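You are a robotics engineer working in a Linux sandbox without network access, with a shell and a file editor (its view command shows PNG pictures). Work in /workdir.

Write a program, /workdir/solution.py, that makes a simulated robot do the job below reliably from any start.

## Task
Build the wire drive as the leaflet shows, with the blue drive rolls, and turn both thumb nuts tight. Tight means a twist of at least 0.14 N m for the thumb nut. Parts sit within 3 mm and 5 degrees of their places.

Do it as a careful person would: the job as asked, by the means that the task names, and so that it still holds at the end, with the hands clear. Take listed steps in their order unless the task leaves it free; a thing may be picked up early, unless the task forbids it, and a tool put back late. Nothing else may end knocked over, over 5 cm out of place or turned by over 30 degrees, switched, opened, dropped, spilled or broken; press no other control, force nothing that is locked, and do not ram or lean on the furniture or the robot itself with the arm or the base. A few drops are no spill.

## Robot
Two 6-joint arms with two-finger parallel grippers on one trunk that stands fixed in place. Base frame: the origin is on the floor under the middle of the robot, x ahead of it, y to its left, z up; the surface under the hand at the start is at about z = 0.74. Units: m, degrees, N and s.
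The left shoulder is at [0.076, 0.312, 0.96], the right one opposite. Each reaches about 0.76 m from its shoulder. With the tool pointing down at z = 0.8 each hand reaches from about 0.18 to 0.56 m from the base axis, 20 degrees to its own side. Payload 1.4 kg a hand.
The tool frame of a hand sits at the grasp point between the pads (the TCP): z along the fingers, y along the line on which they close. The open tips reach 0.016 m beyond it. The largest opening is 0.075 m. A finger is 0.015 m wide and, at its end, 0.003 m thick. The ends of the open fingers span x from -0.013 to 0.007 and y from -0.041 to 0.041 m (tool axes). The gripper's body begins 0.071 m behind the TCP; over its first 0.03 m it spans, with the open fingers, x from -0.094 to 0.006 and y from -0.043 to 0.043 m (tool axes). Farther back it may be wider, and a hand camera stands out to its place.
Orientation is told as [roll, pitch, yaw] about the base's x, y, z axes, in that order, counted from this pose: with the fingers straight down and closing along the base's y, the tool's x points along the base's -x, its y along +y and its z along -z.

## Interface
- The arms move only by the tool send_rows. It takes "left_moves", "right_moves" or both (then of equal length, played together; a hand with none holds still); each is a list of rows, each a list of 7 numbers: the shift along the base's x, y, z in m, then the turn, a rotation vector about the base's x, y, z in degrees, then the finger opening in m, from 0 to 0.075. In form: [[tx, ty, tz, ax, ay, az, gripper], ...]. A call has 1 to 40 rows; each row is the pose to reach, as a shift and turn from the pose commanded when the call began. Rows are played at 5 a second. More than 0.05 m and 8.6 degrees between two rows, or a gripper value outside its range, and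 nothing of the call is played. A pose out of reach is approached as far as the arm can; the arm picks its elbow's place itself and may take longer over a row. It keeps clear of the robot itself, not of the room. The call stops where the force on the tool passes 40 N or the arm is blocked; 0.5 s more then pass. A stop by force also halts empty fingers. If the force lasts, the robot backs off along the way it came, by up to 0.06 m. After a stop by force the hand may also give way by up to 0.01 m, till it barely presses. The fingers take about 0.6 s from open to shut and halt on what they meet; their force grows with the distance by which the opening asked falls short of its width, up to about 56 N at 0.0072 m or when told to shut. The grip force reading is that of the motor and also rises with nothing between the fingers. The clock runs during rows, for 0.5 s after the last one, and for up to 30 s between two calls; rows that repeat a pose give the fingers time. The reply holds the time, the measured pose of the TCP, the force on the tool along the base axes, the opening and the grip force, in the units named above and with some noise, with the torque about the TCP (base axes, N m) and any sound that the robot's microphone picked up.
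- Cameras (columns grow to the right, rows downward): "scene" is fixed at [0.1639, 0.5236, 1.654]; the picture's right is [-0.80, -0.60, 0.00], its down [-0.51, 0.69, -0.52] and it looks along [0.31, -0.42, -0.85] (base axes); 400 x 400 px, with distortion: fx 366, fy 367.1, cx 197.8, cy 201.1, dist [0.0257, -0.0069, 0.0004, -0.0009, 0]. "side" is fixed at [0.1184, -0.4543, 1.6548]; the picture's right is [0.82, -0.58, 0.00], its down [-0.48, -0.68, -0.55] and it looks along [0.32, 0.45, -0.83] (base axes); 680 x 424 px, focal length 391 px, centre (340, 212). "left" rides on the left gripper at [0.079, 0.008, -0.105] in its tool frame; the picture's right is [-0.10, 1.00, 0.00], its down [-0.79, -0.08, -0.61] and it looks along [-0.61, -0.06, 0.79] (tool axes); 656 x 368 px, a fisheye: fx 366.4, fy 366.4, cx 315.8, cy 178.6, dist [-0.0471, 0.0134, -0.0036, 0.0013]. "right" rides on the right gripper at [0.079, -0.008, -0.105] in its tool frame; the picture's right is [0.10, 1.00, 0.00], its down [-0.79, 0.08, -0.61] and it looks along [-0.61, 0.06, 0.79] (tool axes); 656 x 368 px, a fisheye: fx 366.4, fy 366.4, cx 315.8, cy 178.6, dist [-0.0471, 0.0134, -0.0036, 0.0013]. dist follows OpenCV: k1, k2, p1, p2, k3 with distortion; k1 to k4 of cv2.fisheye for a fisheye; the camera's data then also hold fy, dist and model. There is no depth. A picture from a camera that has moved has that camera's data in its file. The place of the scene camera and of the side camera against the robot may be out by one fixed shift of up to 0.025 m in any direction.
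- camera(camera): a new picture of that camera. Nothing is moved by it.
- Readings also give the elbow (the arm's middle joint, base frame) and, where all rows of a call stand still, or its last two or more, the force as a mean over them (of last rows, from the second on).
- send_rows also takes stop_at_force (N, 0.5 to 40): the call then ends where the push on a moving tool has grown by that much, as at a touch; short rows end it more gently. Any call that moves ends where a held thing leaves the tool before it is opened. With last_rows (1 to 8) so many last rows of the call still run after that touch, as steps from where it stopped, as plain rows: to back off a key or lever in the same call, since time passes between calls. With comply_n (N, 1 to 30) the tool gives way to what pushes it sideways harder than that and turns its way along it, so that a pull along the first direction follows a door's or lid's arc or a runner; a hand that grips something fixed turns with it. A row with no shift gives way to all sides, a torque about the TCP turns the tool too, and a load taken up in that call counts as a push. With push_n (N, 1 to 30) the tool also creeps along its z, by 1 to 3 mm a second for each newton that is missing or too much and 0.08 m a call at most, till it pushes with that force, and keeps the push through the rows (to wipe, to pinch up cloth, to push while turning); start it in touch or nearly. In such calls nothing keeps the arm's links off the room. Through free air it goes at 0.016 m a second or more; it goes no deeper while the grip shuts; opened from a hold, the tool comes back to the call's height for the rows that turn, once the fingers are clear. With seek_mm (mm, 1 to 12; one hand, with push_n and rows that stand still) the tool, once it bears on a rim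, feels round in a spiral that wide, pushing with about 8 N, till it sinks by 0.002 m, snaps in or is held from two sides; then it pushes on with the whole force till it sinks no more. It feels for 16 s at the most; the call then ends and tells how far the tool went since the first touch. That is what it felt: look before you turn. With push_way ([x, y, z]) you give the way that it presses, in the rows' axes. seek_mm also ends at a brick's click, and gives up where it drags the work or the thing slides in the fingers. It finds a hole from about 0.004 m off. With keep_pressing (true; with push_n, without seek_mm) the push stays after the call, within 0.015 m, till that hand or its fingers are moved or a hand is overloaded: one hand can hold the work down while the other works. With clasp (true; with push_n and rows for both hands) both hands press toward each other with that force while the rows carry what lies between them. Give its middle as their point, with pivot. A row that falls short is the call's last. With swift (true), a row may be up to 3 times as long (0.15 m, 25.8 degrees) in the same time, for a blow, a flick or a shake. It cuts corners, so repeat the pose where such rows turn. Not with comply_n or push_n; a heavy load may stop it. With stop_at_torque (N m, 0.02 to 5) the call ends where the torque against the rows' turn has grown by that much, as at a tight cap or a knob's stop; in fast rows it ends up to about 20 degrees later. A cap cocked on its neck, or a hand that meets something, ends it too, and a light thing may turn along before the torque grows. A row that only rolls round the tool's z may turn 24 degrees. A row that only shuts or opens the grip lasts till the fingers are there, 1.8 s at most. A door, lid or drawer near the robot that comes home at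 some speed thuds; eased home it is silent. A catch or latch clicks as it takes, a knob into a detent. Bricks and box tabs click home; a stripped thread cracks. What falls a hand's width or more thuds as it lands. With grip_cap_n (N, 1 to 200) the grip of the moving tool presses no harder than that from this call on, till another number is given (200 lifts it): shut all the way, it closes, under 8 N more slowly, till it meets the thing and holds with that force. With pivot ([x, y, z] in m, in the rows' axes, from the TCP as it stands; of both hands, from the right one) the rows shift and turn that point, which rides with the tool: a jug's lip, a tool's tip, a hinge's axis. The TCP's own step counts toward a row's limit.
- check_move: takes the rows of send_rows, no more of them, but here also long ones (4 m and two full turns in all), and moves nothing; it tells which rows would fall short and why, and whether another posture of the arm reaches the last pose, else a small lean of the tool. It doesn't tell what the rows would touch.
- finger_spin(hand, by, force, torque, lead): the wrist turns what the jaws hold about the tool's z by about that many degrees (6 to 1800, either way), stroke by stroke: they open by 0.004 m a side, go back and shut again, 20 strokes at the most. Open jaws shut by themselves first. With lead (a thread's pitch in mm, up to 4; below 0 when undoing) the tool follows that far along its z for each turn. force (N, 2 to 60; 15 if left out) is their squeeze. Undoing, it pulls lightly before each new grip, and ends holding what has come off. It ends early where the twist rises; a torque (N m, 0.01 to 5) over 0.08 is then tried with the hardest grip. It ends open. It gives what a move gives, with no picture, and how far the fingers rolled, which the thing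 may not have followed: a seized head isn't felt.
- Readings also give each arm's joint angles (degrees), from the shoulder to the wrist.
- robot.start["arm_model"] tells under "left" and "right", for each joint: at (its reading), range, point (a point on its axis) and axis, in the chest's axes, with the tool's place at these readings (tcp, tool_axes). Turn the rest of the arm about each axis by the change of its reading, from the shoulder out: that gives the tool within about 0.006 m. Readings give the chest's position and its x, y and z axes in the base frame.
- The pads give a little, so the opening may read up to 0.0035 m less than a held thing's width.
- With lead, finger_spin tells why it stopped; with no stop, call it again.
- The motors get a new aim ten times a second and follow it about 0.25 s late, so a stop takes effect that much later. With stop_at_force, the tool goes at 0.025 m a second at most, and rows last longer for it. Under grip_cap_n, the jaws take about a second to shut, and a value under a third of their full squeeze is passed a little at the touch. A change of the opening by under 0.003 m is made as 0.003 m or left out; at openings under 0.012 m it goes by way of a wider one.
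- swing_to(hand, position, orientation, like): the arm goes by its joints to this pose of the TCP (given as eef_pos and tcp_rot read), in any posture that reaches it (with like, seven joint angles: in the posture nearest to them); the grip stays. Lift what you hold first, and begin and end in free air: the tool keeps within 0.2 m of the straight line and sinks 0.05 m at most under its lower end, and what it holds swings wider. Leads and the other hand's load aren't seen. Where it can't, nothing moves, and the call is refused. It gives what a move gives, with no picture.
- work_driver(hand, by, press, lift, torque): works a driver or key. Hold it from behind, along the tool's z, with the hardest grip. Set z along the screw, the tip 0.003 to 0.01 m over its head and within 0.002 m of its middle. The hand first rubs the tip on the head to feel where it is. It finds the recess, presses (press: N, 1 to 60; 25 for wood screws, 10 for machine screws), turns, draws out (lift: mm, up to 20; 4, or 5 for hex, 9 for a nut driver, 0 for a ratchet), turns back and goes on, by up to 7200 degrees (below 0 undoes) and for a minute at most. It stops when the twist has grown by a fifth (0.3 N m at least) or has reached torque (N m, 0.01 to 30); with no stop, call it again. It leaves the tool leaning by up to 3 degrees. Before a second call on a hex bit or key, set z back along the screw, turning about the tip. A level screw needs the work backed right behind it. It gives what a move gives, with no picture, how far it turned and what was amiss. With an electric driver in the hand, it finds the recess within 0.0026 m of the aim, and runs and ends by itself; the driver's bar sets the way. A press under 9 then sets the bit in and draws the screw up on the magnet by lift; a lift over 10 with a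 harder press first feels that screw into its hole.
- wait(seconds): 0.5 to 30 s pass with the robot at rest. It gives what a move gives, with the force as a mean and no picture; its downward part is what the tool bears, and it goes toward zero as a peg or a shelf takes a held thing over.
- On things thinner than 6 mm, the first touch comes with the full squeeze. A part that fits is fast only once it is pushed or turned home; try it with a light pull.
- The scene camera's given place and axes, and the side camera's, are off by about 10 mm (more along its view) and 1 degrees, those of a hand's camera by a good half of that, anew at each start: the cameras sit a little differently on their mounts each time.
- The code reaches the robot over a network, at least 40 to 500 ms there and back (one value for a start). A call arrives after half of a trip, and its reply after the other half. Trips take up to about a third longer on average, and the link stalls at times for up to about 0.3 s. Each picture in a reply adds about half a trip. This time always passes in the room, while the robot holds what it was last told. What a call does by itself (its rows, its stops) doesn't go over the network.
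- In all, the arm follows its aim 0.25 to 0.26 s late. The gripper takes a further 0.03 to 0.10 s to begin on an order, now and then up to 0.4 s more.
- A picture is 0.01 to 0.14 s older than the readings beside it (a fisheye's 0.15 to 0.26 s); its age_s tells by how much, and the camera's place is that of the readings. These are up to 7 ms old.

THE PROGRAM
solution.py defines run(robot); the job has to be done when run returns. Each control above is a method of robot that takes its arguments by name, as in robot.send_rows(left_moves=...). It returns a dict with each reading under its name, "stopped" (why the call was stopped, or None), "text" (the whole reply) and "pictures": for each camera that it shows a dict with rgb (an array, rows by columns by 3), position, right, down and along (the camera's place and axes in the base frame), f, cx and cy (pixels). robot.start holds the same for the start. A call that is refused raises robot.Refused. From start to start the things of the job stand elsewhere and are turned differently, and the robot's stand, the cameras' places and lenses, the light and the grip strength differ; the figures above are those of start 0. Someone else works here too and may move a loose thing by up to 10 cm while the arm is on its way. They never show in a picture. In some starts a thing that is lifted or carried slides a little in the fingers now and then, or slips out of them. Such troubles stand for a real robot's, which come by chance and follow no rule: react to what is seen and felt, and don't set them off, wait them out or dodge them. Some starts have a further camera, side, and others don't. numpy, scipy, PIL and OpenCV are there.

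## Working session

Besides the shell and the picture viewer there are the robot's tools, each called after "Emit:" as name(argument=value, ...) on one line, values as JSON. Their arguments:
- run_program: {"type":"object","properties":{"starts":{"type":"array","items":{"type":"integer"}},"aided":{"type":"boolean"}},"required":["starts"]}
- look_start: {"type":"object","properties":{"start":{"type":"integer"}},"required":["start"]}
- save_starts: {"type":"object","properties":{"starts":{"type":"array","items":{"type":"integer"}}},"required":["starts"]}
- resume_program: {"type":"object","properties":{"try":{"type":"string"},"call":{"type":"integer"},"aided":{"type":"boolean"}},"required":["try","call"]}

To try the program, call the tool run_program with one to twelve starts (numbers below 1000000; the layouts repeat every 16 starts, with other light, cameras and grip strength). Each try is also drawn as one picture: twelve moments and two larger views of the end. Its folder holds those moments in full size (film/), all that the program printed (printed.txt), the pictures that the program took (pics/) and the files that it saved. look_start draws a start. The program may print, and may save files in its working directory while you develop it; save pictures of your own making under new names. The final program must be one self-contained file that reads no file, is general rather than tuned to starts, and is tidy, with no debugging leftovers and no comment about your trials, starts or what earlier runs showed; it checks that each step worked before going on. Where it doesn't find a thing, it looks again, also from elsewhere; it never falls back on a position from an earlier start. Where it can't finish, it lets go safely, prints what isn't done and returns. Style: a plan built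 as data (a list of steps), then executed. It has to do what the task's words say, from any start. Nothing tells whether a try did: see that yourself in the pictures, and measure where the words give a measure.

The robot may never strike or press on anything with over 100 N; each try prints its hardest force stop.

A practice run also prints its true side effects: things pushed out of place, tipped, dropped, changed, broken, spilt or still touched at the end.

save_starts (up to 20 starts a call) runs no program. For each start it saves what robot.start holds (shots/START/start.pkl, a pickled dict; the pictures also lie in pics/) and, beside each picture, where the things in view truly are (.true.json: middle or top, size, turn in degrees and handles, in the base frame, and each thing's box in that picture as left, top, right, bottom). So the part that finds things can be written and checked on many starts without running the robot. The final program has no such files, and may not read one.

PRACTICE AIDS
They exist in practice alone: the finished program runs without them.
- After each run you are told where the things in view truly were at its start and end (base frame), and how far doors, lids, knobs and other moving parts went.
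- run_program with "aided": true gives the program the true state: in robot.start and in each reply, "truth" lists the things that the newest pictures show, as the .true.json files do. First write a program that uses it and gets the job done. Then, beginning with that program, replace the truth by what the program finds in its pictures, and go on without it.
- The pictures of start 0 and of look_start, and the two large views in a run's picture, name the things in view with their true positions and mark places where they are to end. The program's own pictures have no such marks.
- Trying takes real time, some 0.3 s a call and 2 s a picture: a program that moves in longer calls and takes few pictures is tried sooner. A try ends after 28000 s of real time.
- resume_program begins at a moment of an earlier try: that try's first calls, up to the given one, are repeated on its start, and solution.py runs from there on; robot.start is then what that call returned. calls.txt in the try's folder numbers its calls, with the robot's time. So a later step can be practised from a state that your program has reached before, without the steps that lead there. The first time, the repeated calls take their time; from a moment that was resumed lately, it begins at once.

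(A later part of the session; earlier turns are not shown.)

Emit:
run_program(starts=[260,261,262,263,264,265,266,267,268,269,270,271])

```text
start 260: the program ran to its end; ended at 3242 s after 1489 calls; force stops 0; side effects: none; picture: runs/055_start260/film.png
truly, at the start (base frame, m): small gear middle [0.43, 0.12, 0.749], turned -106.0 degrees; large gear middle [0.34, 0.058, 0.75], turned -62.0 degrees; drive roll middle [0.408, -0.238, 0.746], turned -77.0 degrees; left-hand pressure arm middle [0.551, 0.321, 0.761], turned -61.0 degrees; tensioner middle [0.638, -0.255, 0.752], turned -97.0 degrees; large gear middle [0.427, 0.256, 0.75], turned -71.0 degrees; drive roll middle [0.544, -0.402, 0.746], turned -79.0 degrees; right-hand pressure arm middle [0.587, 0.131, 0.761], turned -94.0 degrees; tensioner middle [0.756, -0.253, 0.752], turned -84.0 degrees; middle wire guide middle [0.461, 0.067, 0.757], turned -123.0 degrees; inlet guide middle [0.525, 0.202, 0.757], turned -97.0 degrees; thumb nut middle [0.626, -0.35, 0.747], turned -116.0 degrees; thumb nut middle [0.357, -0.331, 0.747], turned -120.0 degrees; drive roll middle [0.463, -0.315, 0.746], turned -90.0 degrees; drive roll middle [0.538, -0.24, 0.746], turned -90.0 degrees
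truly, at the end (base frame, m): small gear middle [0.469, -0.05, 0.799], turned -31.0 degrees; large gear middle [0.483, -0.019, 0.8], turned -94.0 degrees; drive roll middle [0.482, -0.018, 0.804], turned 97.0 degrees; left-hand pressure arm middle [0.531, -0.008, 0.811], turned -90.0 degrees; tensioner middle [0.631, 0.003, 0.777], turned -100.0 degrees; large gear middle [0.483, -0.081, 0.8], turned -80.0 degrees; drive roll middle [0.482, -0.082, 0.804], turned 64.0 degrees; right-hand pressure arm middle [0.531, -0.092, 0.811], turned -91.0 degrees; tensioner middle [0.551, 0.02, 0.802], turned -90.0 degrees; middle wire guide middle [0.503, -0.05, 0.801], turned -90.0 degrees; inlet guide middle [0.503, 0.019, 0.801], turned -90.0 degrees; thumb nut middle [0.483, -0.081, 0.818], turned -61.0 degrees; thumb nut middle [0.483, -0.019, 0.818], turned -80.0 degrees; drive roll middle [0.463, -0.315, 0.746], turned -90.0 degrees; drive roll middle [0.538, -0.24, 0.746], turned -90.0 degrees

start 261: the program ran to its end; ended at 1888 s after 678 calls; force stops 0; side effects: none; picture: runs/055_start261/film.png
truly, at the start (base frame, m): small gear middle [0.341, 0.16, 0.749], turned -58.0 degrees; large gear middle [0.487, 0.282, 0.75], turned -93.0 degrees; drive roll middle [0.464, -0.134, 0.746], turned -95.0 degrees; left-hand pressure arm middle [0.59, 0.419, 0.761], turned -86.0 degrees; tensioner middle [0.573, -0.065, 0.752], turned -105.0 degrees; large gear middle [0.494, 0.42, 0.75], turned -119.0 degrees; drive roll middle [0.552, -0.336, 0.746], turned -88.0 degrees; right-hand pressure arm middle [0.605, 0.285, 0.761], turned -89.0 degrees; tensioner middle [0.68, -0.215, 0.752], turned -86.0 degrees; middle wire guide middle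 [0.511, 0.197, 0.757], turned -103.0 degrees; inlet guide middle [0.568, 0.166, 0.757], turned -52.0 degrees; thumb nut middle [0.642, -0.139, 0.747], turned -72.0 degrees; thumb nut middle [0.393, -0.263, 0.747], turned -70.0 degrees; drive roll middle [0.463, -0.215, 0.746], turned -90.0 degrees
truly, at the end (base frame, m): small gear middle [0.469, 0.05, 0.799], turned -71.0 degrees; large gear middle [0.482, 0.019, 0.8], turned -119.0 degrees; drive roll middle [0.482, 0.02, 0.804], turned 98.0 degrees; left-hand pressure arm middle [0.53, 0.091, 0.811], turned -89.0 degrees; tensioner middle [0.551, -0.02, 0.802], turned -90.0 degrees; large gear middle [0.482, 0.081, 0.8], turned -138.0 degrees; drive roll middle [0.482, 0.082, 0.804], turned 99.0 degrees; right-hand pressure arm middle [0.531, 0.008, 0.811], turned -90.0 degrees; tensioner middle [0.551, 0.12, 0.802], turned -90.0 degrees; middle wire guide middle [0.503, 0.05, 0.801], turned -90.0 degrees; inlet guide middle [0.503, 0.12, 0.801], turned -90.0 degrees; thumb nut middle [0.483, 0.019, 0.818], turned -32.0 degrees; thumb nut middle [0.483, 0.081, 0.818], turned -1.0 degrees; drive roll middle [0.463, -0.215, 0.746], turned -90.0 degrees

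start 262: the program ran to its end; ended at 2805 s after 1244 calls; force stops 0; side effects: none; picture: runs/055_start262/film.png
truly, at the start (base frame, m): small gear middle [0.56, 0.218, 0.749], turned -121.0 degrees; large gear middle [0.413, 0.184, 0.75], turned -90.0 degrees; drive roll middle [0.387, -0.036, 0.746], turned -83.0 degrees; left-hand pressure arm middle [0.641, 0.409, 0.761], turned -95.0 degrees; tensioner middle [0.549, -0.066, 0.752], turned -59.0 degrees; large gear middle [0.366, 0.33, 0.75], turned -99.0 degrees; drive roll middle [0.563, -0.305, 0.746], turned -102.0 degrees; right-hand pressure arm middle [0.637, 0.155, 0.761], turned -64.0 degrees; tensioner middle [0.629, -0.21, 0.752], turned -69.0 degrees; middle wire guide middle [0.506, 0.238, 0.757], turned -92.0 degrees; inlet guide middle [0.506, 0.181, 0.757], turned -68.0 degrees; thumb nut middle [0.524, -0.242, 0.747], turned -69.0 degrees; thumb nut middle [0.401, -0.165, 0.747], turned -111.0 degrees; drive roll middle [0.463, -0.215, 0.746], turned -90.0 degrees
truly, at the end (base frame, m): small gear middle [0.469, 0.05, 0.799], turned -157.0 degrees; large gear middle [0.483, 0.081, 0.8], turned -121.0 degrees; drive roll middle [0.483, 0.082, 0.804], turned 20.0 degrees; left-hand pressure arm middle [0.641, 0.409, 0.761], turned -95.0 degrees; tensioner middle [0.549, -0.066, 0.752], turned -59.0 degrees; large gear middle [0.482, 0.019, 0.8], turned -129.0 degrees; drive roll middle [0.482, 0.018, 0.804], turned -27.0 degrees; right-hand pressure arm middle [0.637, 0.155, 0.761], turned -64.0 degrees; tensioner middle [0.629, -0.21, 0.752], turned -69.0 degrees; middle wire guide middle [0.506, 0.238, 0.757], turned -92.0 degrees; inlet guide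 middle [0.506, 0.181, 0.757], turned -68.0 degrees; thumb nut middle [0.483, 0.081, 0.818], turned -1.0 degrees; thumb nut middle [0.488, 0.016, 0.823], turned -76.0 degrees; drive roll middle [0.463, -0.215, 0.746], turned -90.0 degrees

start 263: the program ran to its end; ended at 2200 s after 892 calls; force stops 0; side effects: none; picture: runs/055_start263/film.png
truly, at the start (base frame, m): small gear middle [0.339, 0.107, 0.749], turned -107.0 degrees; large gear middle [0.373, 0.215, 0.75], turned -77.0 degrees; drive roll middle [0.376, -0.128, 0.746], turned -123.0 degrees; left-hand pressure arm middle [0.63, 0.424, 0.761], turned -86.0 degrees; tensioner middle [0.645, -0.131, 0.752], turned -91.0 degrees; large gear middle [0.462, 0.374, 0.75], turned -87.0 degrees; drive roll middle [0.533, -0.338, 0.746], turned -84.0 degrees; right-hand pressure arm middle [0.661, 0.169, 0.761], turned -79.0 degrees; tensioner middle [0.694, -0.255, 0.752], turned -115.0 degrees; middle wire guide middle [0.525, 0.2, 0.757], turned -106.0 degrees; inlet guide middle [0.42, 0.277, 0.757], turned -90.0 degrees; thumb nut middle [0.517, -0.194, 0.747], turned -116.0 degrees; thumb nut middle [0.337, -0.28, 0.747], turned -121.0 degrees; drive roll middle [0.463, -0.215, 0.746], turned -90.0 degrees
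truly, at the end (base frame, m): small gear middle [0.469, 0.05, 0.799], turned -89.0 degrees; large gear middle [0.483, 0.019, 0.8], turned -84.0 degrees; drive roll middle [0.482, 0.081, 0.804], turned -1.0 degrees; left-hand pressure arm middle [0.531, 0.091, 0.811], turned -89.0 degrees; tensioner middle [0.551, -0.02, 0.802], turned -90.0 degrees; large gear middle [0.483, 0.081, 0.8], turned -146.0 degrees; drive roll middle [0.482, 0.018, 0.804], turned -176.0 degrees; right-hand pressure arm middle [0.531, 0.008, 0.811], turned -91.0 degrees; tensioner middle [0.551, 0.12, 0.802], turned -90.0 degrees; middle wire guide middle [0.503, 0.05, 0.801], turned 90.0 degrees; inlet guide middle [0.503, 0.119, 0.801], turned -90.0 degrees; thumb nut middle [0.483, 0.081, 0.818], turned -61.0 degrees; thumb nut middle [0.483, 0.019, 0.818], turned -66.0 degrees; drive roll middle [0.463, -0.215, 0.746], turned -90.0 degrees

start 264: the program ran to its end; ended at 1497 s after 654 calls; force stops 0; side effects: none; picture: runs/055_start264/film.png
truly, at the start (base frame, m): small gear middle [0.449, -0.149, 0.749], turned -158.0 degrees; large gear middle [0.396, -0.111, 0.75], turned -114.0 degrees; drive roll middle [0.24, -0.327, 0.746], turned -121.0 degrees; left-hand pressure arm middle [0.659, -0.134, 0.761], turned -134.0 degrees; tensioner middle [0.348, -0.458, 0.752], turned -153.0 degrees; large gear middle [0.579, -0.104, 0.75], turned -118.0 degrees; drive roll middle [0.218, -0.618, 0.746], turned -137.0 degrees; right-hand pressure arm middle [0.605, -0.246, 0.761], turned -137.0 degrees; tensioner middle [0.35, -0.579, 0.752], turned -160.0 degrees; middle wire guide middle [0.51, -0.264, 0.757], turned -131.0 degrees; inlet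 guide middle [0.499, -0.183, 0.757], turned -115.0 degrees; thumb nut middle [0.258, -0.41, 0.747], turned -165.0 degrees; thumb nut middle [0.099, -0.488, 0.747], turned -139.0 degrees; drive roll middle [0.281, -0.479, 0.746], turned -135.0 degrees; drive roll middle [0.175, -0.479, 0.746], turned -135.0 degrees; leaflet middle [0.63, -0.452, 0.873], turned -137.0 degrees
truly, at the end (base frame, m): small gear middle [0.367, -0.296, 0.799], turned -175.0 degrees; large gear middle [0.399, -0.284, 0.8], turned -158.0 degrees; drive roll middle [0.354, -0.328, 0.804], turned -151.0 degrees; left-hand pressure arm middle [0.439, -0.311, 0.811], turned -133.0 degrees; tensioner middle [0.375, -0.403, 0.802], turned -135.0 degrees; large gear middle [0.354, -0.328, 0.8], turned -133.0 degrees; drive roll middle [0.399, -0.284, 0.804], turned 1.0 degrees; right-hand pressure arm middle [0.382, -0.37, 0.811], turned -136.0 degrees; tensioner middle [0.475, -0.304, 0.802], turned -134.0 degrees; middle wire guide middle [0.391, -0.32, 0.801], turned -135.0 degrees; inlet guide middle [0.44, -0.271, 0.801], turned -135.0 degrees; thumb nut middle [0.399, -0.284, 0.818], turned -65.0 degrees; thumb nut middle [0.355, -0.328, 0.818], turned -83.0 degrees; drive roll middle [0.281, -0.479, 0.746], turned -135.0 degrees; drive roll middle [0.175, -0.479, 0.746], turned -135.0 degrees; leaflet middle [0.63, -0.452, 0.873], turned -137.0 degrees

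start 265: the program ran to its end; ended at 1677 s after 691 calls; force stops 0; side effects: none; picture: runs/055_start265/film.png
truly, at the start (base frame, m): small gear middle [0.357, 0.128, 0.749], turned -100.0 degrees; large gear middle [0.408, 0.274, 0.75], turned -83.0 degrees; drive roll middle [0.467, -0.141, 0.746], turned -114.0 degrees; left-hand pressure arm middle [0.579, 0.417, 0.761], turned -83.0 degrees; tensioner middle [0.567, -0.063, 0.752], turned -68.0 degrees; large gear middle [0.437, 0.41, 0.75], turned -82.0 degrees; drive roll middle [0.405, -0.213, 0.746], turned -97.0 degrees; right-hand pressure arm middle [0.639, 0.296, 0.761], turned -124.0 degrees; tensioner middle [0.549, -0.288, 0.752], turned -71.0 degrees; middle wire guide middle [0.572, 0.207, 0.757], turned -118.0 degrees; inlet guide middle [0.418, 0.194, 0.757], turned -127.0 degrees; thumb nut middle [0.674, -0.126, 0.747], turned -72.0 degrees; thumb nut middle [0.371, -0.283, 0.747], turned -110.0 degrees; drive roll middle [0.463, -0.215, 0.746], turned -90.0 degrees; drive roll middle [0.538, -0.14, 0.746], turned -90.0 degrees
truly, at the end (base frame, m): small gear middle [0.469, 0.05, 0.799], turned -118.0 degrees; large gear middle [0.483, 0.019, 0.8], turned -139.0 degrees; drive roll middle [0.483, 0.02, 0.804], turned 69.0 degrees; left-hand pressure arm middle [0.531, 0.092, 0.811], turned -89.0 degrees; tensioner middle [0.551, -0.02, 0.802], turned -90.0 degrees; large gear middle [0.483, 0.081, 0.8], turned -154.0 degrees; drive roll middle [0.482, 0.082, 0.804], turned 48.0 degrees; right-hand pressure arm middle [0.53, 0.009, 0.811], turned -91.0 degrees; tensioner middle [0.551, 0.12, 0.802], turned -90.0 degrees; middle wire guide middle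 [0.503, 0.05, 0.801], turned -90.0 degrees; inlet guide middle [0.503, 0.119, 0.801], turned -90.0 degrees; thumb nut middle [0.483, 0.019, 0.818], turned 20.0 degrees; thumb nut middle [0.483, 0.081, 0.818], turned -39.0 degrees; drive roll middle [0.463, -0.215, 0.746], turned -90.0 degrees

start 266: the program ran to its end; ended at 598 s after 253 calls; force stops 4, the hardest at 45 N; side effects: none; picture: runs/055_start266/film.png
truly, at the start (base frame, m): small gear middle [0.484, 0.229, 0.749], turned -109.0 degrees; large gear middle [0.37, 0.191, 0.75], turned -92.0 degrees; drive roll middle [0.465, -0.148, 0.746], turned -80.0 degrees; left-hand pressure arm middle [0.659, 0.372, 0.761], turned -103.0 degrees; tensioner middle [0.59, -0.04, 0.752], turned -82.0 degrees; large gear middle [0.494, 0.39, 0.75], turned -54.0 degrees; drive roll middle [0.519, -0.316, 0.746], turned -111.0 degrees; right-hand pressure arm middle [0.663, 0.201, 0.761], turned -79.0 degrees; tensioner middle [0.635, -0.166, 0.752], turned -79.0 degrees; middle wire guide middle [0.506, 0.184, 0.757], turned -124.0 degrees; inlet guide middle [0.42, 0.295, 0.757], turned -60.0 degrees; thumb nut middle [0.482, -0.091, 0.747], turned -73.0 degrees; thumb nut middle [0.362, -0.162, 0.747], turned -129.0 degrees; drive roll middle [0.463, -0.215, 0.746], turned -90.0 degrees
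truly, at the end (base frame, m): small gear middle [0.47, 0.05, 0.799], turned -152.0 degrees; large gear middle [0.482, 0.081, 0.8], turned -129.0 degrees; drive roll middle [0.502, 0.044, 0.801], turned 6.0 degrees; left-hand pressure arm middle [0.659, 0.372, 0.761], turned -103.0 degrees; tensioner middle [0.59, -0.04, 0.752], turned -82.0 degrees; large gear middle [0.482, 0.019, 0.8], turned -152.0 degrees; drive roll middle [0.482, 0.081, 0.804], turned -80.0 degrees; right-hand pressure arm middle [0.663, 0.201, 0.761], turned -79.0 degrees; tensioner middle [0.635, -0.166, 0.752], turned -79.0 degrees; middle wire guide middle [0.506, 0.184, 0.757], turned -124.0 degrees; inlet guide middle [0.42, 0.295, 0.757], turned -60.0 degrees; thumb nut middle [0.482, -0.091, 0.747], turned -73.0 degrees; thumb nut middle [0.362, -0.162, 0.747], turned -129.0 degrees; drive roll middle [0.463, -0.215, 0.746], turned -90.0 degrees

start 267: the program ran to its end; ended at 3826 s after 1789 calls; force stops 0; side effects: none; picture: runs/055_start267/film.png
truly, at the start (base frame, m): small gear middle [0.541, 0.178, 0.749], turned -126.0 degrees; large gear middle [0.387, 0.162, 0.75], turned -92.0 degrees; drive roll middle [0.4, -0.017, 0.746], turned -118.0 degrees; left-hand pressure arm middle [0.543, 0.421, 0.761], turned -116.0 degrees; tensioner middle [0.597, -0.043, 0.752], turned -56.0 degrees; large gear middle [0.435, 0.382, 0.75], turned -72.0 degrees; drive roll middle [0.554, -0.285, 0.746], turned -95.0 degrees; right-hand pressure arm middle [0.616, 0.254, 0.761], turned -92.0 degrees; tensioner middle [0.638, -0.263, 0.752], turned -90.0 degrees; middle wire guide middle [0.596, 0.173, 0.757], turned -112.0 degrees; inlet guide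 middle [0.402, 0.233, 0.757], turned -64.0 degrees; thumb nut middle [0.522, -0.228, 0.747], turned -115.0 degrees; thumb nut middle [0.414, -0.203, 0.747], turned -92.0 degrees; drive roll middle [0.463, -0.215, 0.746], turned -90.0 degrees
truly, at the end (base frame, m): small gear middle [0.469, 0.05, 0.799], turned -162.0 degrees; large gear middle [0.483, 0.081, 0.8], turned -119.0 degrees; drive roll middle [0.482, 0.081, 0.804], turned 46.0 degrees; left-hand pressure arm middle [0.531, 0.092, 0.811], turned -89.0 degrees; tensioner middle [0.551, 0.12, 0.802], turned -90.0 degrees; large gear middle [0.482, 0.019, 0.8], turned -132.0 degrees; drive roll middle [0.482, 0.019, 0.804], turned 156.0 degrees; right-hand pressure arm middle [0.531, 0.008, 0.811], turned -91.0 degrees; tensioner middle [0.378, -0.078, 0.777], turned -81.0 degrees; middle wire guide middle [0.503, 0.05, 0.801], turned -90.0 degrees; inlet guide middle [0.503, 0.119, 0.801], turned -89.0 degrees; thumb nut middle [0.483, 0.019, 0.818], turned -85.0 degrees; thumb nut middle [0.483, 0.081, 0.818], turned -36.0 degrees; drive roll middle [0.463, -0.215, 0.746], turned -90.0 degrees

start 268: the program ran to its end; ended at 1524 s after 631 calls; force stops 0; side effects: none; picture: runs/055_start268/film.png
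truly, at the start (base frame, m): small gear middle [0.579, 0.155, 0.749], turned -74.0 degrees; large gear middle [0.403, 0.287, 0.75], turned -81.0 degrees; drive roll middle [0.41, -0.045, 0.746], turned -58.0 degrees; left-hand pressure arm middle [0.691, 0.259, 0.761], turned -84.0 degrees; tensioner middle [0.502, -0.091, 0.752], turned -93.0 degrees; large gear middle [0.45, 0.368, 0.75], turned -69.0 degrees; drive roll middle [0.54, -0.303, 0.746], turned -57.0 degrees; right-hand pressure arm middle [0.599, 0.256, 0.761], turned -69.0 degrees; tensioner middle [0.614, -0.121, 0.752], turned -83.0 degrees; middle wire guide middle [0.484, 0.174, 0.757], turned -119.0 degrees; inlet guide middle [0.489, 0.296, 0.757], turned -119.0 degrees; thumb nut middle [0.603, -0.255, 0.747], turned -55.0 degrees; thumb nut middle [0.516, -0.219, 0.747], turned -106.0 degrees; drive roll middle [0.463, -0.215, 0.746], turned -90.0 degrees; drive roll middle [0.538, -0.14, 0.746], turned -90.0 degrees
truly, at the end (base frame, m): small gear middle [0.469, 0.05, 0.799], turned 75.0 degrees; large gear middle [0.483, 0.019, 0.8], turned -93.0 degrees; drive roll middle [0.482, 0.082, 0.804], turned 18.0 degrees; left-hand pressure arm middle [0.531, 0.091, 0.811], turned -89.0 degrees; tensioner middle [0.551, 0.12, 0.802], turned -90.0 degrees; large gear middle [0.482, 0.081, 0.8], turned -129.0 degrees; drive roll middle [0.483, 0.02, 0.804], turned 130.0 degrees; right-hand pressure arm middle [0.531, 0.008, 0.811], turned -90.0 degrees; tensioner middle [0.551, -0.02, 0.802], turned -90.0 degrees; middle wire guide middle [0.503, 0.05, 0.801], turned -90.0 degrees; inlet guide middle [0.503, 0.119, 0.801], turned -90.0 degrees; thumb nut middle [0.483, 0.019, 0.818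], turned 0.0 degrees; thumb nut middle [0.483, 0.081, 0.818], turned -51.0 degrees; drive roll middle [0.463, -0.215, 0.746], turned -90.0 degrees

start 269: the program ran to its end; ended at 1734 s after 665 calls; force stops 0; side effects: none; picture: runs/055_start269/film.png
truly, at the start (base frame, m): small gear middle [0.348, 0.1, 0.749], turned -65.0 degrees; large gear middle [0.392, 0.266, 0.75], turned -116.0 degrees; drive roll middle [0.393, -0.082, 0.746], turned -59.0 degrees; left-hand pressure arm middle [0.59, 0.384, 0.761], turned -55.0 degrees; tensioner middle [0.573, -0.065, 0.752], turned -81.0 degrees; large gear middle [0.485, 0.405, 0.75], turned -87.0 degrees; drive roll middle [0.549, -0.303, 0.746], turned -101.0 degrees; right-hand pressure arm middle [0.606, 0.237, 0.761], turned -119.0 degrees; tensioner middle [0.754, -0.217, 0.752], turned -99.0 degrees; middle wire guide middle [0.416, 0.145, 0.757], turned -77.0 degrees; inlet guide middle [0.478, 0.304, 0.757], turned -83.0 degrees; thumb nut middle [0.621, -0.138, 0.747], turned -77.0 degrees; thumb nut middle [0.338, -0.249, 0.747], turned -77.0 degrees; drive roll middle [0.463, -0.215, 0.746], turned -90.0 degrees
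truly, at the end (base frame, m): small gear middle [0.469, 0.05, 0.799], turned -72.0 degrees; large gear middle [0.483, 0.019, 0.8], turned -140.0 degrees; drive roll middle [0.483, 0.082, 0.804], turned 79.0 degrees; left-hand pressure arm middle [0.531, 0.091, 0.811], turned -89.0 degrees; tensioner middle [0.551, 0.12, 0.802], turned -90.0 degrees; large gear middle [0.483, 0.081, 0.8], turned -149.0 degrees; drive roll middle [0.483, 0.02, 0.804], turned 123.0 degrees; right-hand pressure arm middle [0.531, 0.008, 0.811], turned -90.0 degrees; tensioner middle [0.551, -0.02, 0.802], turned -90.0 degrees; middle wire guide middle [0.503, 0.05, 0.801], turned -90.0 degrees; inlet guide middle [0.503, 0.119, 0.801], turned -90.0 degrees; thumb nut middle [0.483, 0.019, 0.818], turned -37.0 degrees; thumb nut middle [0.483, 0.081, 0.818], turned -52.0 degrees; drive roll middle [0.463, -0.215, 0.746], turned -90.0 degrees

start 270: the program ran to its end; ended at 1946 s after 810 calls; force stops 0; side effects: none; picture: runs/055_start270/film.png
truly, at the start (base frame, m): small gear middle [0.366, 0.114, 0.749], turned -85.0 degrees; large gear middle [0.467, 0.164, 0.75], turned -63.0 degrees; drive roll middle [0.42, -0.147, 0.746], turned -89.0 degrees; left-hand pressure arm middle [0.551, 0.397, 0.761], turned -89.0 degrees; tensioner middle [0.619, -0.068, 0.752], turned -78.0 degrees; large gear middle [0.365, 0.317, 0.75], turned -94.0 degrees; drive roll middle [0.542, -0.285, 0.746], turned -75.0 degrees; right-hand pressure arm middle [0.655, 0.222, 0.761], turned -83.0 degrees; tensioner middle [0.625, -0.255, 0.752], turned -113.0 degrees; middle wire guide middle [0.571, 0.215, 0.757], turned -97.0 degrees; inlet guide middle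 [0.483, 0.319, 0.757], turned -116.0 degrees; thumb nut middle [0.522, -0.211, 0.747], turned -123.0 degrees; thumb nut middle [0.46, -0.268, 0.747], turned -114.0 degrees; drive roll middle [0.463, -0.215, 0.746], turned -90.0 degrees
truly, at the end (base frame, m): small gear middle [0.469, 0.05, 0.799], turned -119.0 degrees; large gear middle [0.482, 0.019, 0.8], turned -69.0 degrees; drive roll middle [0.483, 0.082, 0.804], turned 52.0 degrees; left-hand pressure arm middle [0.53, 0.091, 0.811], turned -89.0 degrees; tensioner middle [0.551, -0.02, 0.802], turned -90.0 degrees; large gear middle [0.483, 0.081, 0.8], turned -153.0 degrees; drive roll middle [0.483, 0.018, 0.804], turned 99.0 degrees; right-hand pressure arm middle [0.531, 0.008, 0.811], turned -91.0 degrees; tensioner middle [0.551, 0.12, 0.802], turned -90.0 degrees; middle wire guide middle [0.503, 0.05, 0.801], turned -90.0 degrees; inlet guide middle [0.503, 0.12, 0.801], turned -91.0 degrees; thumb nut middle [0.483, 0.081, 0.818], turned -82.0 degrees; thumb nut middle [0.483, 0.019, 0.818], turned -58.0 degrees; drive roll middle [0.463, -0.215, 0.746], turned -90.0 degrees

start 271: the program ran to its end; ended at 1506 s after 571 calls; force stops 0; side effects: none; picture: runs/055_start271/film.png
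truly, at the start (base frame, m): small gear middle [0.507, 0.221, 0.749], turned -120.0 degrees; large gear middle [0.411, 0.287, 0.75], turned -68.0 degrees; drive roll middle [0.391, -0.023, 0.746], turned -110.0 degrees; left-hand pressure arm middle [0.586, 0.408, 0.761], turned -82.0 degrees; tensioner middle [0.666, -0.14, 0.752], turned -96.0 degrees; large gear middle [0.481, 0.376, 0.75], turned -107.0 degrees; drive roll middle [0.558, -0.33, 0.746], turned -117.0 degrees; right-hand pressure arm middle [0.588, 0.193, 0.761], turned -82.0 degrees; tensioner middle [0.664, -0.273, 0.752], turned -110.0 degrees; middle wire guide middle [0.419, 0.151, 0.757], turned -111.0 degrees; inlet guide middle [0.496, 0.159, 0.757], turned -88.0 degrees; thumb nut middle [0.64, -0.093, 0.747], turned -73.0 degrees; thumb nut middle [0.451, -0.303, 0.747], turned -111.0 degrees; drive roll middle [0.463, -0.215, 0.746], turned -90.0 degrees; drive roll middle [0.538, -0.14, 0.746], turned -90.0 degrees
truly, at the end (base frame, m): small gear middle [0.469, 0.05, 0.799], turned -150.0 degrees; large gear middle [0.482, 0.081, 0.8], turned -114.0 degrees; drive roll middle [0.482, 0.082, 0.804], turned 70.0 degrees; left-hand pressure arm middle [0.531, 0.091, 0.811], turned -89.0 degrees; tensioner middle [0.551, -0.02, 0.802], turned -89.0 degrees; large gear middle [0.483, 0.019, 0.8], turned -135.0 degrees; drive roll middle [0.483, 0.02, 0.804], turned 148.0 degrees; right-hand pressure arm middle [0.531, 0.009, 0.811], turned -91.0 degrees; tensioner middle [0.551, 0.12, 0.802], turned -90.0 degrees; middle wire guide middle [0.503, 0.05, 0.801], turned -90.0 degrees; inlet guide middle [0.503, 0.119, 0.801], turned -91.0 degrees; thumb nut middle [0.483, 0.019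, 0.818], turned -33.0 degrees; thumb nut middle [0.483, 0.081, 0.818], turned -41.0 degrees; drive roll middle [0.463, -0.215, 0.746], turned -90.0 degrees
```

```bash
cd /workdir; for s in 260 261 262 263 264 265 266 267 268 269 270 271; do echo "== $s"; grep -E "FAULT|STRAY|PINCH|^(fit|start|tighten|review) |Stopped|Not done|built|Traceback|Error|While" runs/055_start$s/out.txt | sed -E 's/PINCH.*down/PINCH down/; s/the commanded pose.*//' | cut -c1-150 | uniq -c -f2 | head -22; done
```

```text
== 260
      1 FAULT over_mat small gear [505.16 130.41 827.25] lean 37
      1 fit small gear: fault
      1 [103 195s] WAY small gear [529. 153.] left 10.92 PINCH down [ 0.01 -0.    1.  ] > [-0.12  0.94  0.32] gap 11 RELAY [270.  44.] lean 179>109
      1 fit small gear: the left arm stopped short: stopped in row 15 (left hand): the held thing left the tool; 
      1 start left thumb nut: something has been moved
      1 fit right pressure arm: the left arm stopped short: stopped in row 9 (left hand): the held thing left the tool; 
      1 FAULT over_plate left tensioner [517.26  -0.84 856.88] lean 1
      1 fit left tensioner: fault
      1 [661 1533s] STRAY tensioner 0.06 [534.58 -28.79 821.46] down [ 0.15  0.03 -0.99]
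      1 [788 1812s] STRAY tensioner 0.10 [540.64  -6.94 816.85] down [ 0.98 -0.18 -0.05]
      1 fit right tensioner: no tensioner was found
      1 [894 2016s] STRAY tensioner 0.11 [523.32 -28.93 818.59] down [ 0.99 -0.09 -0.07]
      1 fit right tensioner: no tensioner was found
      1 [1000 2210s] STRAY tensioner 0.07 [533.7  -28.92 821.48] down [ 0.16  0.   -0.99]
      1 fit right tensioner: no tensioner was found
      1 fit right tensioner: no arm can bring the right tensioner
      1 [1094 2421s] STRAY tensioner 0.08 [534.48 -28.49 820.77] down [ 0.11  0.04 -0.99]
      1 fit right tensioner: no tensioner was found
      1 [1192 2609s] STRAY tensioner 0.11 [537.47  -8.99 819.06] down [ 0.82 -0.16  0.56]
      1 fit right tensioner: no tensioner was found
      1 [1291 2799s] STRAY tensioner 0.08 [534.92 -28.37 820.86] down [ 0.24  0.07 -0.97]
      1 fit right tensioner: no arm can bring the right tensioner
== 261
      1 FAULT over_mat left large gear [382.83 272.08 829.43] lean 41
      1 fit left large gear: fault
      1 FAULT over_plate left pressure arm [522.53  43.78 850.22] lean 1
      1 fit left pressure arm: fault
      1 [500 1320s] STRAY left pressure arm 0.62 [499.35  63.76 839.22] down [-0. -0. -1.]
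      1 The wire drive is built.
== 262
      1 FAULT over_mat left thumb nut [ 466.46 -129.28  815.77] lean 38
      1 start left thumb nut: fault
      1 [318 795s] WAY right thumb nut [ 479. -130.] right 4.86 PINCH down [ 0.    1.   -0.01] > [-0.04  0.26  0.96] gap 11 RELAY [303. -10.] lean 89>165
      1 tighten right thumb nut: the right thumb nut is not on the plate
      1 [440 1144s] STRAY thumb nut 0.26 [485.02  20.61 821.84] down [-0.41  0.88  0.24]
      1 tighten right thumb nut: no thumb nut was found
      1 [532 1331s] STRAY thumb nut 0.24 [495.9   19.   816.24] down [ 0.    0.99 -0.12]
      1 tighten right thumb nut: no thumb nut was found
      1 [624 1530s] STRAY thumb nut 0.25 [496.7  18.9 815.6] down [-0.26  0.96  0.1 ]
      1 tighten right thumb nut: no thumb nut was found
      1 [718 1729s] STRAY thumb nut 0.25 [496.36  19.02 815.81] down [-0.34  0.93  0.12]
      1 tighten right thumb nut: no thumb nut was found
      1 [810 1918s] STRAY thumb nut 0.25 [495.49  18.61 816.41] down [-0.01  0.99 -0.14]
      1 tighten right thumb nut: no thumb nut was found
      1 [902 2109s] STRAY thumb nut 0.24 [495.03  17.96 816.3 ] down [-0.58  0.82  0.02]
      1 tighten right thumb nut: no thumb nut was found
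      1 [995 2293s] STRAY thumb nut 0.24 [496.31  18.99 815.98] down [-0.42  0.9   0.12]
      1 tighten right thumb nut: no thumb nut was found
      1 [1087 2478s] STRAY thumb nut 0.26 [489.26  17.37 820.  ] down [-0.86  0.5   0.08]
      1 tighten right thumb nut: no thumb nut was found
      1 [1179 2666s] STRAY thumb nut 0.25 [486.91  19.89 821.56] down [-0.95  0.25  0.16]
      1 tighten right thumb nut: no thumb nut was found
== 263
      1 fit middle guide: the left arm stopped short: stopped in row 8 (left hand): the held thing left the tool; 
      1 [401 941s] WAY middle guide [542. 168.] left 14.74 PINCH down [ 0.01 -1.    0.  ] > [ 0.06 -1.    0.04] gap 11 RELAY [316.  15.] lean 90>92
      1 [434 1022s] WAY middle guide [317.  15.] left 7.29 PINCH down [ 0.01 -1.    0.  ] > [-0.22 -0.35 -0.91] gap 11 RELAY [271.  24.] lean 90>25
      1 [465 1101s] WAY middle guide [265.  24.] right 11.01 PINCH down [-0.   -1.   -0.01] > [ 0.06 -1.    0.04] gap 11 RELAY [310. -68.] lean 89>92
      1 [501 1192s] WAY middle guide [304. -69.] right 4.06 PINCH down [ 0.   -1.    0.01] > [ 0.01 -0.09 -1.  ] gap 11 RELAY [384. -53.] lean 91>5
      1 FAULT over_plate inlet guide [485.58  99.43 842.59] lean 1
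      1 fit inlet guide: fault
      1 [607 1440s] STRAY inlet guide 0.05 [513.31 -17.4  804.47] down [ 0.11 -0.99 -0.  ]
      1 [611 1477s] WAY inlet guide [469. 407.] left 8.65 PINCH down [ 0.   -0.02  1.  ] > [-1.    0.07  0.07] gap 11 RELAY [370. 339.] lean 179>94
      1 [639 1557s] WAY inlet guide [355. 332.] left 0.49 PINCH down [-0.72 -0.   -0.7 ] > [-0. -0. -1.] gap 11 RELAY [384.  69.] lean 46>0
      1 fit left tensioner: something has been moved
      1 FAULT over_mat right tensioner [ 382.78 -132.06  823.06] lean 39
      1 fit right tensioner: fault
      1 The wire drive is built.
== 264
      1 FAULT over_plate middle guide [ 396.93 -312.35  839.32] lean 0
      1 fit middle guide: fault
      1 [407 897s] STRAY middle guide 0.60 [ 408.92 -326.26  796.51] down [0.02 1.   0.03]
      1 [407 897s] WAY middle guide [ 399. -313.] right 13.26 PINCH down [-0.02  1.   -0.03] > [ 0.03  1.   -0.04] gap 11 RELAY [ 290. -630.] lean 89>88
      1 [435 966s] WAY middle guide [ 294. -631.] left 4.19 PINCH down [ 0.04  1.   -0.01] > [-0.04  0.16 -0.99] gap 11 RELAY [347. -23.] lean 89>9
      1 fit middle guide: the left arm stopped short: out of reach
      1 [437 980s] WAY middle guide [ 294. -631.] left 5.69 PINCH down [ 0.04  1.   -0.01] > [-0.04  0.16 -0.99] gap 11 RELAY [347. -23.] lean 89>9
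      1 fit middle guide: the left arm stopped short: out of reach
      1 [438 987s] WAY middle guide [ 294. -631.] left 7.19 PINCH down [ 0.04  1.   -0.01] > [-0.04  0.16 -0.99] gap 11 RELAY [347. -23.] lean 89>9
      1 fit middle guide: the left arm stopped short: out of reach
      1 [439 994s] WAY middle guide [ 294. -631.] right 8.53 PINCH down [ 0.04  1.   -0.01] > [-0.13  0.31 -0.94] gap 11 RELAY [ 373. -672.] lean 89>20
      1 FAULT over_mat right pressure arm [ 486.21 -169.68  809.3 ] lean 67
      1 fit right pressure arm: fault
      1 The wire drive is built.
== 265
      1 FAULT over_plate right thumb nut [476.38  39.59 844.31] lean 0
      1 start right thumb nut: fault
      1 [336 767s] STRAY thumb nut 0.59 [477.42  42.19 817.41] down [-0.09  0.04 -0.99]
      1 FAULT over_mat left pressure arm [503.29 269.14 830.06] lean 56
      1 fit left pressure arm: fault
      1 The wire drive is built.
== 266
      1 fit right large gear: something has been moved
      1 FAULT over_plate right blue roll [491.56  44.67 856.18] lean 1
      1 fit right blue roll: fault
      1 [229 480s] STRAY blue drive roll 0.65 [501.81  41.96 801.35] down [-0.25  0.08 -0.97]
      1 [229 480s] WAY right blue roll [501.  41.] left 6.87 PINCH down [ 0.25 -0.08 -0.97] > [-0. -0. -1.] gap 11 RELAY [423. 188.] lean 15>0
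      1 fit right blue roll: the blue drive roll needs another grip
      1 fit right blue roll: no arm can bring the right blue roll
      1 fit right blue roll: the left arm stopped short: stopped in row 36 (left hand): the force on the tool passed its limit at 40 N (the readings are from 
      1 fit right blue roll: the left arm stopped short: stopped in row 39 (left hand): the arm was blocked (forearm on something outside); 
      1 fit right blue roll: the left arm stopped short: out of reach
      1 fit right blue roll: the left arm stopped short: stopped in row 2 (left hand): the force on the tool passed its limit at 45 N (the readings are from a
      1 fit right blue roll: the left arm stopped short: out of reach
      1 fit right blue roll: the left arm stopped short: stopped in row 37 (left hand): the force on the tool passed its limit at 40 N (the readings are from 
      1 fit right blue roll: the left arm stopped short: stopped in row 33 (left hand): the force on the tool passed its limit at 44 N (the readings are from 
      1 Stopped: gave up after 10 tries
      1 Not done: fit right blue roll, start left thumb nut, tighten left thumb nut, start right thumb nut, tighten right thumb nut, fit middle guide, fit inl
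== 267
      1 fit right large gear: the left arm stopped short: stopped in row 13 (left hand): the held thing left the tool; 
      1 start right thumb nut: something has been moved
      1 FAULT over_mat middle guide [347.02 109.4  811.59] lean 37
      1 fit middle guide: fault
      1 fit left tensioner: the left arm stopped short: stopped in row 12 (left hand): the held thing left the tool; 
      1 [639 1538s] STRAY tensioner 0.12 [530.11  82.65 811.1 ] down [ 0.94 -0.13  0.3 ]
      1 [767 1837s] STRAY tensioner 0.13 [529.32  82.85 811.5 ] down [ 0.99 -0.13  0.02]
      1 fit right tensioner: no tensioner was found
      1 [877 2042s] STRAY tensioner 0.12 [529.17  82.89 811.22] down [ 0.99 -0.13  0.03]
      1 fit right tensioner: no tensioner was found
      1 [987 2250s] STRAY tensioner 0.12 [540.54 105.02 817.51] down [ 0.99 -0.    0.15]
      1 fit right tensioner: no tensioner was found
      1 [1096 2464s] STRAY tensioner 0.12 [529.08  82.73 811.24] down [ 0.99 -0.13 -0.  ]
      1 fit right tensioner: no tensioner was found
      1 [1211 2694s] STRAY tensioner 0.12 [530.33  82.69 811.1 ] down [ 0.95 -0.13  0.27]
      1 fit right tensioner: no tensioner was found
      1 [1323 2909s] STRAY tensioner 0.13 [526.94  78.27 813.07] down [ 0.94 -0.02 -0.34]
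      1 fit right tensioner: no tensioner was found
      1 [1429 3109s] STRAY tensioner 0.11 [529.26  82.59 812.1 ] down [ 0.98 -0.11  0.14]
      1 fit right tensioner: no tensioner was found
      1 [1537 3327s] STRAY tensioner 0.13 [529.02  82.72 811.37] down [ 0.99 -0.14  0.01]
      1 fit right tensioner: no tensioner was found
== 268
      1 FAULT over_plate small gear [485.62  28.57 844.77] lean 1
      1 fit small gear: fault
      1 [126 239s] STRAY small gear 0.40 [523.64  58.51 802.9 ] down [ 0.34  0.94 -0.01]
      1 [126 239s] WAY small gear [524.  67.] right 7.62 PINCH down [ 0.34  0.94 -0.01] > [-0. -0. -1.] gap 11 RELAY [303. -47.] lean 90>0
      1 FAULT over_mat right pressure arm [504.8  271.16 822.38] lean 38
      1 fit right pressure arm: fault
      1 The wire drive is built.
== 269
      1 FAULT over_mat left blue roll [382.51 -93.74 807.74] lean 42
      1 fit left blue roll: fault
      1 FAULT over_plate right tensioner [490.31 -21.84 851.57] lean 0
      1 fit right tensioner: fault
      1 The wire drive is built.
== 270
      1 FAULT over_mat small gear [343.17  68.01 819.84] lean 43
      1 fit small gear: fault
      1 [103 203s] WAY small gear [390.  86.] left 10.82 PINCH down [0.   0.01 1.  ] > [ 0.88 -0.33  0.34] gap 11 RELAY [389. 194.] lean 180>110
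      1 [148 303s] STRAY small gear -0.02 [527.38  16.43 815.44] down [ 0.03  0.17 -0.99]
      1 fit small gear: no small gear was found
      1 [248 510s] STRAY small gear -0.04 [463.01  19.62 815.76] down [0.96 0.29 0.02]
      1 [256 542s] WAY small gear [394. 197.] right 5.74 PINCH down [-0.   -0.92  0.38] > [-0.1  -0.63 -0.77] gap 11 RELAY [ 350. -128.] lean 112>40
      1 FAULT over_mat right large gear [385.56  68.96 815.98] lean 38
      1 fit right large gear: fault
      1 The wire drive is built.
== 271
      1 The wire drive is built.
```

```bash
cd /workdir; echo 266; sed -n '/STRAY blue/,$p' runs/055_start266/out.txt | grep -v "settled" | cut -c1-260 | head -24; echo; echo 262; sed -n '/WAY right thumb nut \[ 479/,/STRAY/p' runs/055_start262/out.txt | grep -vE "settled|confirm|rest |stroke" | cut -c1-170 | head -60; cat src/e_chain.py | sed -n 20,77p
```

```text
266
[229 480s] STRAY blue drive roll 0.65 [501.81  41.96 801.35] down [-0.25  0.08 -0.97]
[229 480s] WAY right blue roll [501.  41.] left 6.87 PINCH [0. 0. 7.] 40 dir [-0.26 -0.22 -0.94] across -0.22 along -0.86 down [ 0.25 -0.08 -0.97] > [-0. -0. -1.] gap 11 RELAY [423. 188.] lean 15>0
[233 504s] spot blue drive roll 30 0.66 [-1.11 -1.23 -1.61 -0.47  0.49  0.85]
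fit right blue roll: the blue drive roll needs another grip
fit right blue roll: no arm can bring the right blue roll
[242 525s] found blue drive roll 0.30 [ 880.36 -482.47  769.05] -120.19 89.37
   !! 244 send_rows stopped in row 36 (left hand): the force on the tool passed its limit at 40 N (the readings are from after the stop); the commanded pose is now the measured one ['stops so far: 1, the hardest at 40 N']
fit right blue roll: the left arm stopped short: stopped in row 36 (left hand): the force on the tool passed its limit at 40 N (the readings are from after the stop); the commanded pose is now the measured one
[244 538s] found blue drive roll 0.30 [ 880.36 -482.47  769.05] -120.19 89.37
   !! 245 send_rows stopped in row 39 (left hand): the arm was blocked (forearm on something outside); the commanded pose is now the measured one ['the left forearm leant on something, up to 45 N', 'hardest press of base, trunk or arm so far: 44 N', 'stops so 
fit right blue roll: the left arm stopped short: stopped in row 39 (left hand): the arm was blocked (forearm on something outside); the commanded pose is now the measured one
[245 548s] found blue drive roll 0.30 [ 880.36 -482.47  769.05] -120.19 89.37
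   !! 246 send_rows None ['the left forearm leant on something, up to 13 N', 'hardest press of base, trunk or arm so far: 44 N', 'stops so far: 2, the hardest at 40 N']
fit right blue roll: the left arm stopped short: out of reach
[246 554s] found blue drive roll 0.30 [ 880.36 -482.47  769.05] -120.19 89.37
   !! 248 send_rows stopped in row 2 (left hand): the force on the tool passed its limit at 45 N (the readings are from after the stop); the commanded pose is now the measured one ['hardest press of base, trunk or arm so far: 44 N', 'stops so far: 3, the harde
fit right blue roll: the left arm stopped short: stopped in row 2 (left hand): the force on the tool passed its limit at 45 N (the readings are from after the stop); the commanded pose is now the measured one
[248 565s] found blue drive roll 0.30 [ 880.36 -482.47  769.05] -120.19 89.37
   !! 249 send_rows None ['hardest press of base, trunk or arm so far: 44 N', 'stops so far: 3, the hardest at 45 N']
fit right blue roll: the left arm stopped short: out of reach
[249 572s] found blue drive roll 0.30 [ 880.36 -482.47  769.05] -120.19 89.37
   !! 250 send_rows stopped in row 37 (left hand): the force on the tool passed its limit at 40 N (the readings are from after the stop); the commanded pose is now the measured one ['hardest press of base, trunk or arm so far: 44 N', 'stops so far: 4, the hard
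fit right blue roll: the left arm stopped short: stopped in row 37 (left hand): the force on the tool passed its limit at 40 N (the readings are from after the stop); the commanded pose is now the measured one
[250 581s] found blue drive roll 0.30 [ 880.36 -482.47  769.05] -120.19 89.37

262
[318 795s] WAY right thumb nut [ 479. -130.] right 4.86 PINCH [0. 0. 8.] 26 dir [-0.11  0.63  0.77] across 0.18 along -0.62 down [ 0.    1.   -0.01] > [-0.04  0.26  0.96]
[323 815s] spot thumb nut 30 0.42 [0.51 0.78 0.22 0.67 0.67 0.01]
[325 822s] spot thumb nut 16 0.25 [ 0.75 -0.07  0.41  0.75  0.25  0.  ]
[325 822s] at grasp [ 0.4  -1.88 -0.37]
[326 824s] closed 24.50 26
[330 834s] sight 0.16 [ 0.07 -1.05  0.19 -0.1   0.02 -0.  ] slid 0.18 plate [ 0.74 -0.19 -0.76] 
[332 841s] lower [-0.69 -3.43  1.22  1.03  0.21 -0.31]
[343 862s] found thumb nut 0.67 [310.57 -10.57 740.67] -0.00 0.00
[343 862s] WAY right thumb nut [311. -11.] left 1.22 tilt 16 closing 135 3.5 gap 14 
[348 877s] spot thumb nut 30 0.40 [ 0.77  0.28  0.74  0.08 -0.21 -0.21]
[350 882s] spot thumb nut 16 0.38 [-0.87 -1.09  0.17 -0.06 -0.07 -0.  ]
[350 882s] at grasp [-0.37 -0.08 -1.21]
[351 884s] closed 24.20 26
[355 892s] sight 0.37 [-0.1   0.16  0.01 -0.38 -0.33 -0.  ] slid 0.38 plate [-1.54  1.74 -0.26] 
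[357 896s] sight 0.36 [ 0.04 -0.08  0.05  0.11  0.08  0.  ] slid 0.37 plate [-0.67  1.63  0.27] 
[358 900s] felt from [-4.11  0.26  9.03]
[359 909s] felt to 0.00 7.80 [-1.51 -0.62  2.7 ]
[361 914s] sight 0.35 [ 0.08  0.    0.05 -0.1  -0.11 -0.  ] slid 0.36 plate [ 0.76 -0.17  1.08] 
[361 914s] height 13.73 [ 4.76 -1.49 11.71]
[363 919s] sight 0.32 [-0.25  0.13 -0.18 -0.06  0.02  0.  ] slid 0.35 plate [0.24 1.32 0.82] 
[364 923s] felt from [-3.47  1.34 11.42]
[365 932s] felt to 0.25 7.80 [-1.13  1.19  5.3 ]
[367 936s] sight 0.34 [ 0.27 -0.18  0.17  0.1  -0.01 -0.  ] slid 0.36 plate [ 0.32 -0.22  0.9 ] 
[367 936s] height 14.43 [ 3.66 -1.69 12.63]
[369 942s] sight 0.32 [-0.15  0.15 -0.12 -0.    0.06  0.  ] slid 0.33 plate [-0.04  1.3   0.66] 
[370 946s] felt from [-2.63  0.2  13.17]
[371 954s] felt to -0.23 7.80 [-0.64 -0.91  2.56]
[373 959s] sight 0.32 [ 0.13 -0.09  0.05 -0.04 -0.04 -0.  ] slid 0.34 plate [ 0.42 -0.04  0.75] 
[373 959s] height 17.65 [ 5.4  -2.38 15.06]
[375 965s] sight 0.36 [-0.08  0.08 -0.04 -0.01  0.03 -0.  ] slid 0.37 plate [0.04 1.21 0.46] 
[376 969s] felt from [-1.79  0.22 11.49]
[377 978s] felt to -0.87 7.80 [-0.97 -0.88  3.69]
[379 982s] sight 0.32 [ 0.11 -0.1   0.04  0.06 -0.07 -0.  ] slid 0.33 plate [0.19 0.09 0.97] 
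[379 982s] height 15.08 [ 5.66 -1.53 12.79]
[381 988s] sight 0.33 [-0.2   0.16 -0.18 -0.05  0.09  0.  ] slid 0.34 plate [-0.18  1.03  0.16] 
[382 992s] felt from [-0.7   1.26 13.23]
[383 1000s] felt to 1.09 7.80 [-0.87  0.61  2.45]
[385 1005s] sight 0.32 [ 0.16 -0.14  0.15  0.09 -0.08 -0.  ] slid 0.33 plate [0.15 0.49 0.86] 
[385 1005s] height 18.48 [ 5.96 -3.47 15.26]
[387 1010s] sight 0.34 [ 0.02 -0.07 -0.02 -0.05  0.18  0.  ] slid 0.35 plate [0.96 0.61 0.46] 
[388 1014s] felt from [-1.    0.41 13.94]
[389 1023s] felt to 0.24 7.80 [3.6  0.95 8.28]
[391 1028s] sight 0.31 [ 0.    0.05 -0.01 -0.06 -0.15 -0.  ] slid 0.32 plate [ 0.41 -0.05  0.63] 
[391 1028s] height 17.63 [ 4.76 -3.62 14.62]
[393 1033s] sight 0.33 [-0.08  0.06 -0.07 -0.02 -0.03  0.  ] slid 0.35 plate [-0.25  1.28  0.34] 
[394 1037s] felt from [-1.83 -2.98 10.76]
[395 1046s] felt to -2.14 7.80 [-0.95 -0.53  2.68]
[397 1051s] sight 0.32 [ 0.03 -0.01 -0.    0.15  0.03 -0.  ] slid 0.34 plate [0.02 0.13 0.83] 
[397 1051s] height 16.79 [ 5.46 -2.85 13.99]
[399 1056s] sight 0.35 [-0.02 -0.07  0.01 -0.05  0.02  0.  ] slid 0.36 plate [-0.17  1.34  0.43] 
[400 1060s] felt from [-0.65  0.93 15.92]
[401 1069s] felt to 1.28 7.80 [0.72 1.75 8.22]
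[403 1074s] sight 0.31 [ 0.01  0.07 -0.08 -0.16 -0.19 -0.  ] slid 0.32 plate [0.76 0.62 0.54] 
[403 1074s] height 8.39 [ 0.88 -0.34  7.98]
[406 1081s] DONE 7 start right thumb nut real 1800 cpu 102
[410 1086s] INSPECT right thumb nut 0.20 [-0.35  0.66  2.79 -0.04 -0.17 -0.  ]
tighten right thumb nut: the right thumb nut is not on the plate
[419 1105s] found thumb nut 0.01 [541.43 -37.92 757.94] -13.13 89.16
[440 1144s] STRAY thumb nut 0.26 [485.02  20.61 821.84] down [-0.41  0.88  0.24]
        along = np.linalg.lstsq(np.c_[self.axes[5], -self.axes[4]], self.points[4] - self.points[5], rcond=None)[0]
        wrist = self.points[5] + along[0] * self.axes[5]
        self.wrist = apply(inv(self.tool), wrist)
        self.base = self.points[0] * (1, 1, 0)
        out = cross(self.axes[1], np.array([0, 0, 1.0]))
        joints = [complex(p[2], (p - self.base) @ out) for p in (*self.points[1:4], wrist)]
        self.shoulder, self.links = joints[0], np.abs(np.diff(joints))
        self.zero = 0.0
        self.signs = np.array([np.sign(self.axes[0, 2]), 1, 1, 1, 1, 1])
        for k in (4, 5):
            change = self.solve(self.forward(self.rest + np.eye(6)[k])) - self.solve(self.tool)
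            self.signs[k] = np.sign(change[k])
        self.zero = self.rest - self.solve(self.tool)

    def frames(self, q):
        """How each link has moved from its rest, and the joints' points and axes."""
        moved, points, axes = np.eye(4), [], []
        for point, axis, change in zip(self.points, self.axes, np.radians(q - self.rest)):
            points.append(apply(moved, point))
            axes.append(moved[:3, :3] @ axis)
            r = rot(axis * change)
            moved = moved @ pose(point - r @ point, r)
        return moved, np.array(points), np.array(axes)

    def forward(self, q):
        return self.frames(q)[0] @ self.tool

    def nudge(self, q, move):
        """The joints' turns that shift the tool by this much to first order, held in check near the straight elbow."""
        swivel, upper, bend, wrist, aside, _ = np.radians((q - self.zero) * self.signs).tolist()
        a, b, c = (cmath.rect(*link) for link in zip(self.links, (upper, upper + bend, upper + bend + wrist)))
        flat = complex(*move[:2]) * cmath.rect(1, -swivel)
        swing, last = flat.imag / (self.shoulder + a + b + c).imag, c / abs(c)
        pitch = swing * last.real * math.tan(aside)
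        span = (complex(move[2], flat.real) - 1j * c * pitch) / abs(a * b) * math.sin(bend) / (math.sin(bend) ** 2 + 0.009)
        first, second = (span * b.conjugate()).real, -(span * a.conjugate()).real
        return self.signs * np.degrees([swing, first, second - first, pitch - second, -swing * last.imag, swing * last.real / math.cos(aside)])

    def bend(self, q):
        return q[2] - self.zero[2]

    def solve(self, tool):
        """The joint angles for a tool pose; out of reach, the elbow's bend is negative."""
        wrist = apply(tool, self.wrist) - self.base
        swivel = math.atan2(wrist[1], wrist[0])
        out, side = np.array([math.cos(swivel), math.sin(swivel), 0]), np.array([-math.sin(swivel), math.cos(swivel), 0])
        z = tool[:3, 2]
        last = complex(z[2], z @ out)
        span = complex(wrist[2], wrist @ out) - self.links[2] * last / abs(last) - self.shoulder
        a, b = self.links[:2]
        cosine = (abs(span) ** 2 - a * a - b * b) / (2 * a * b)
        bend = math.acos(max(cosine, -1.0)) if cosine < 1 else -math.sqrt(2 * (cosine - 1))
        upper = np.angle(span) - math.atan2(b * math.sin(bend), a + b * math.cos(bend))
        hinge = unit(cross(side, z))
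        roll = math.atan2(tool[:3, 1] @ hinge, tool[:3, 0] @ hinge)
        angles = np.degrees([swivel, upper, bend, np.angle(last) - upper - bend, math.asin(z @ side), roll])
        middle = self.range.mean(1)
        return middle + wrap(self.signs * angles + self.zero - middle)
```

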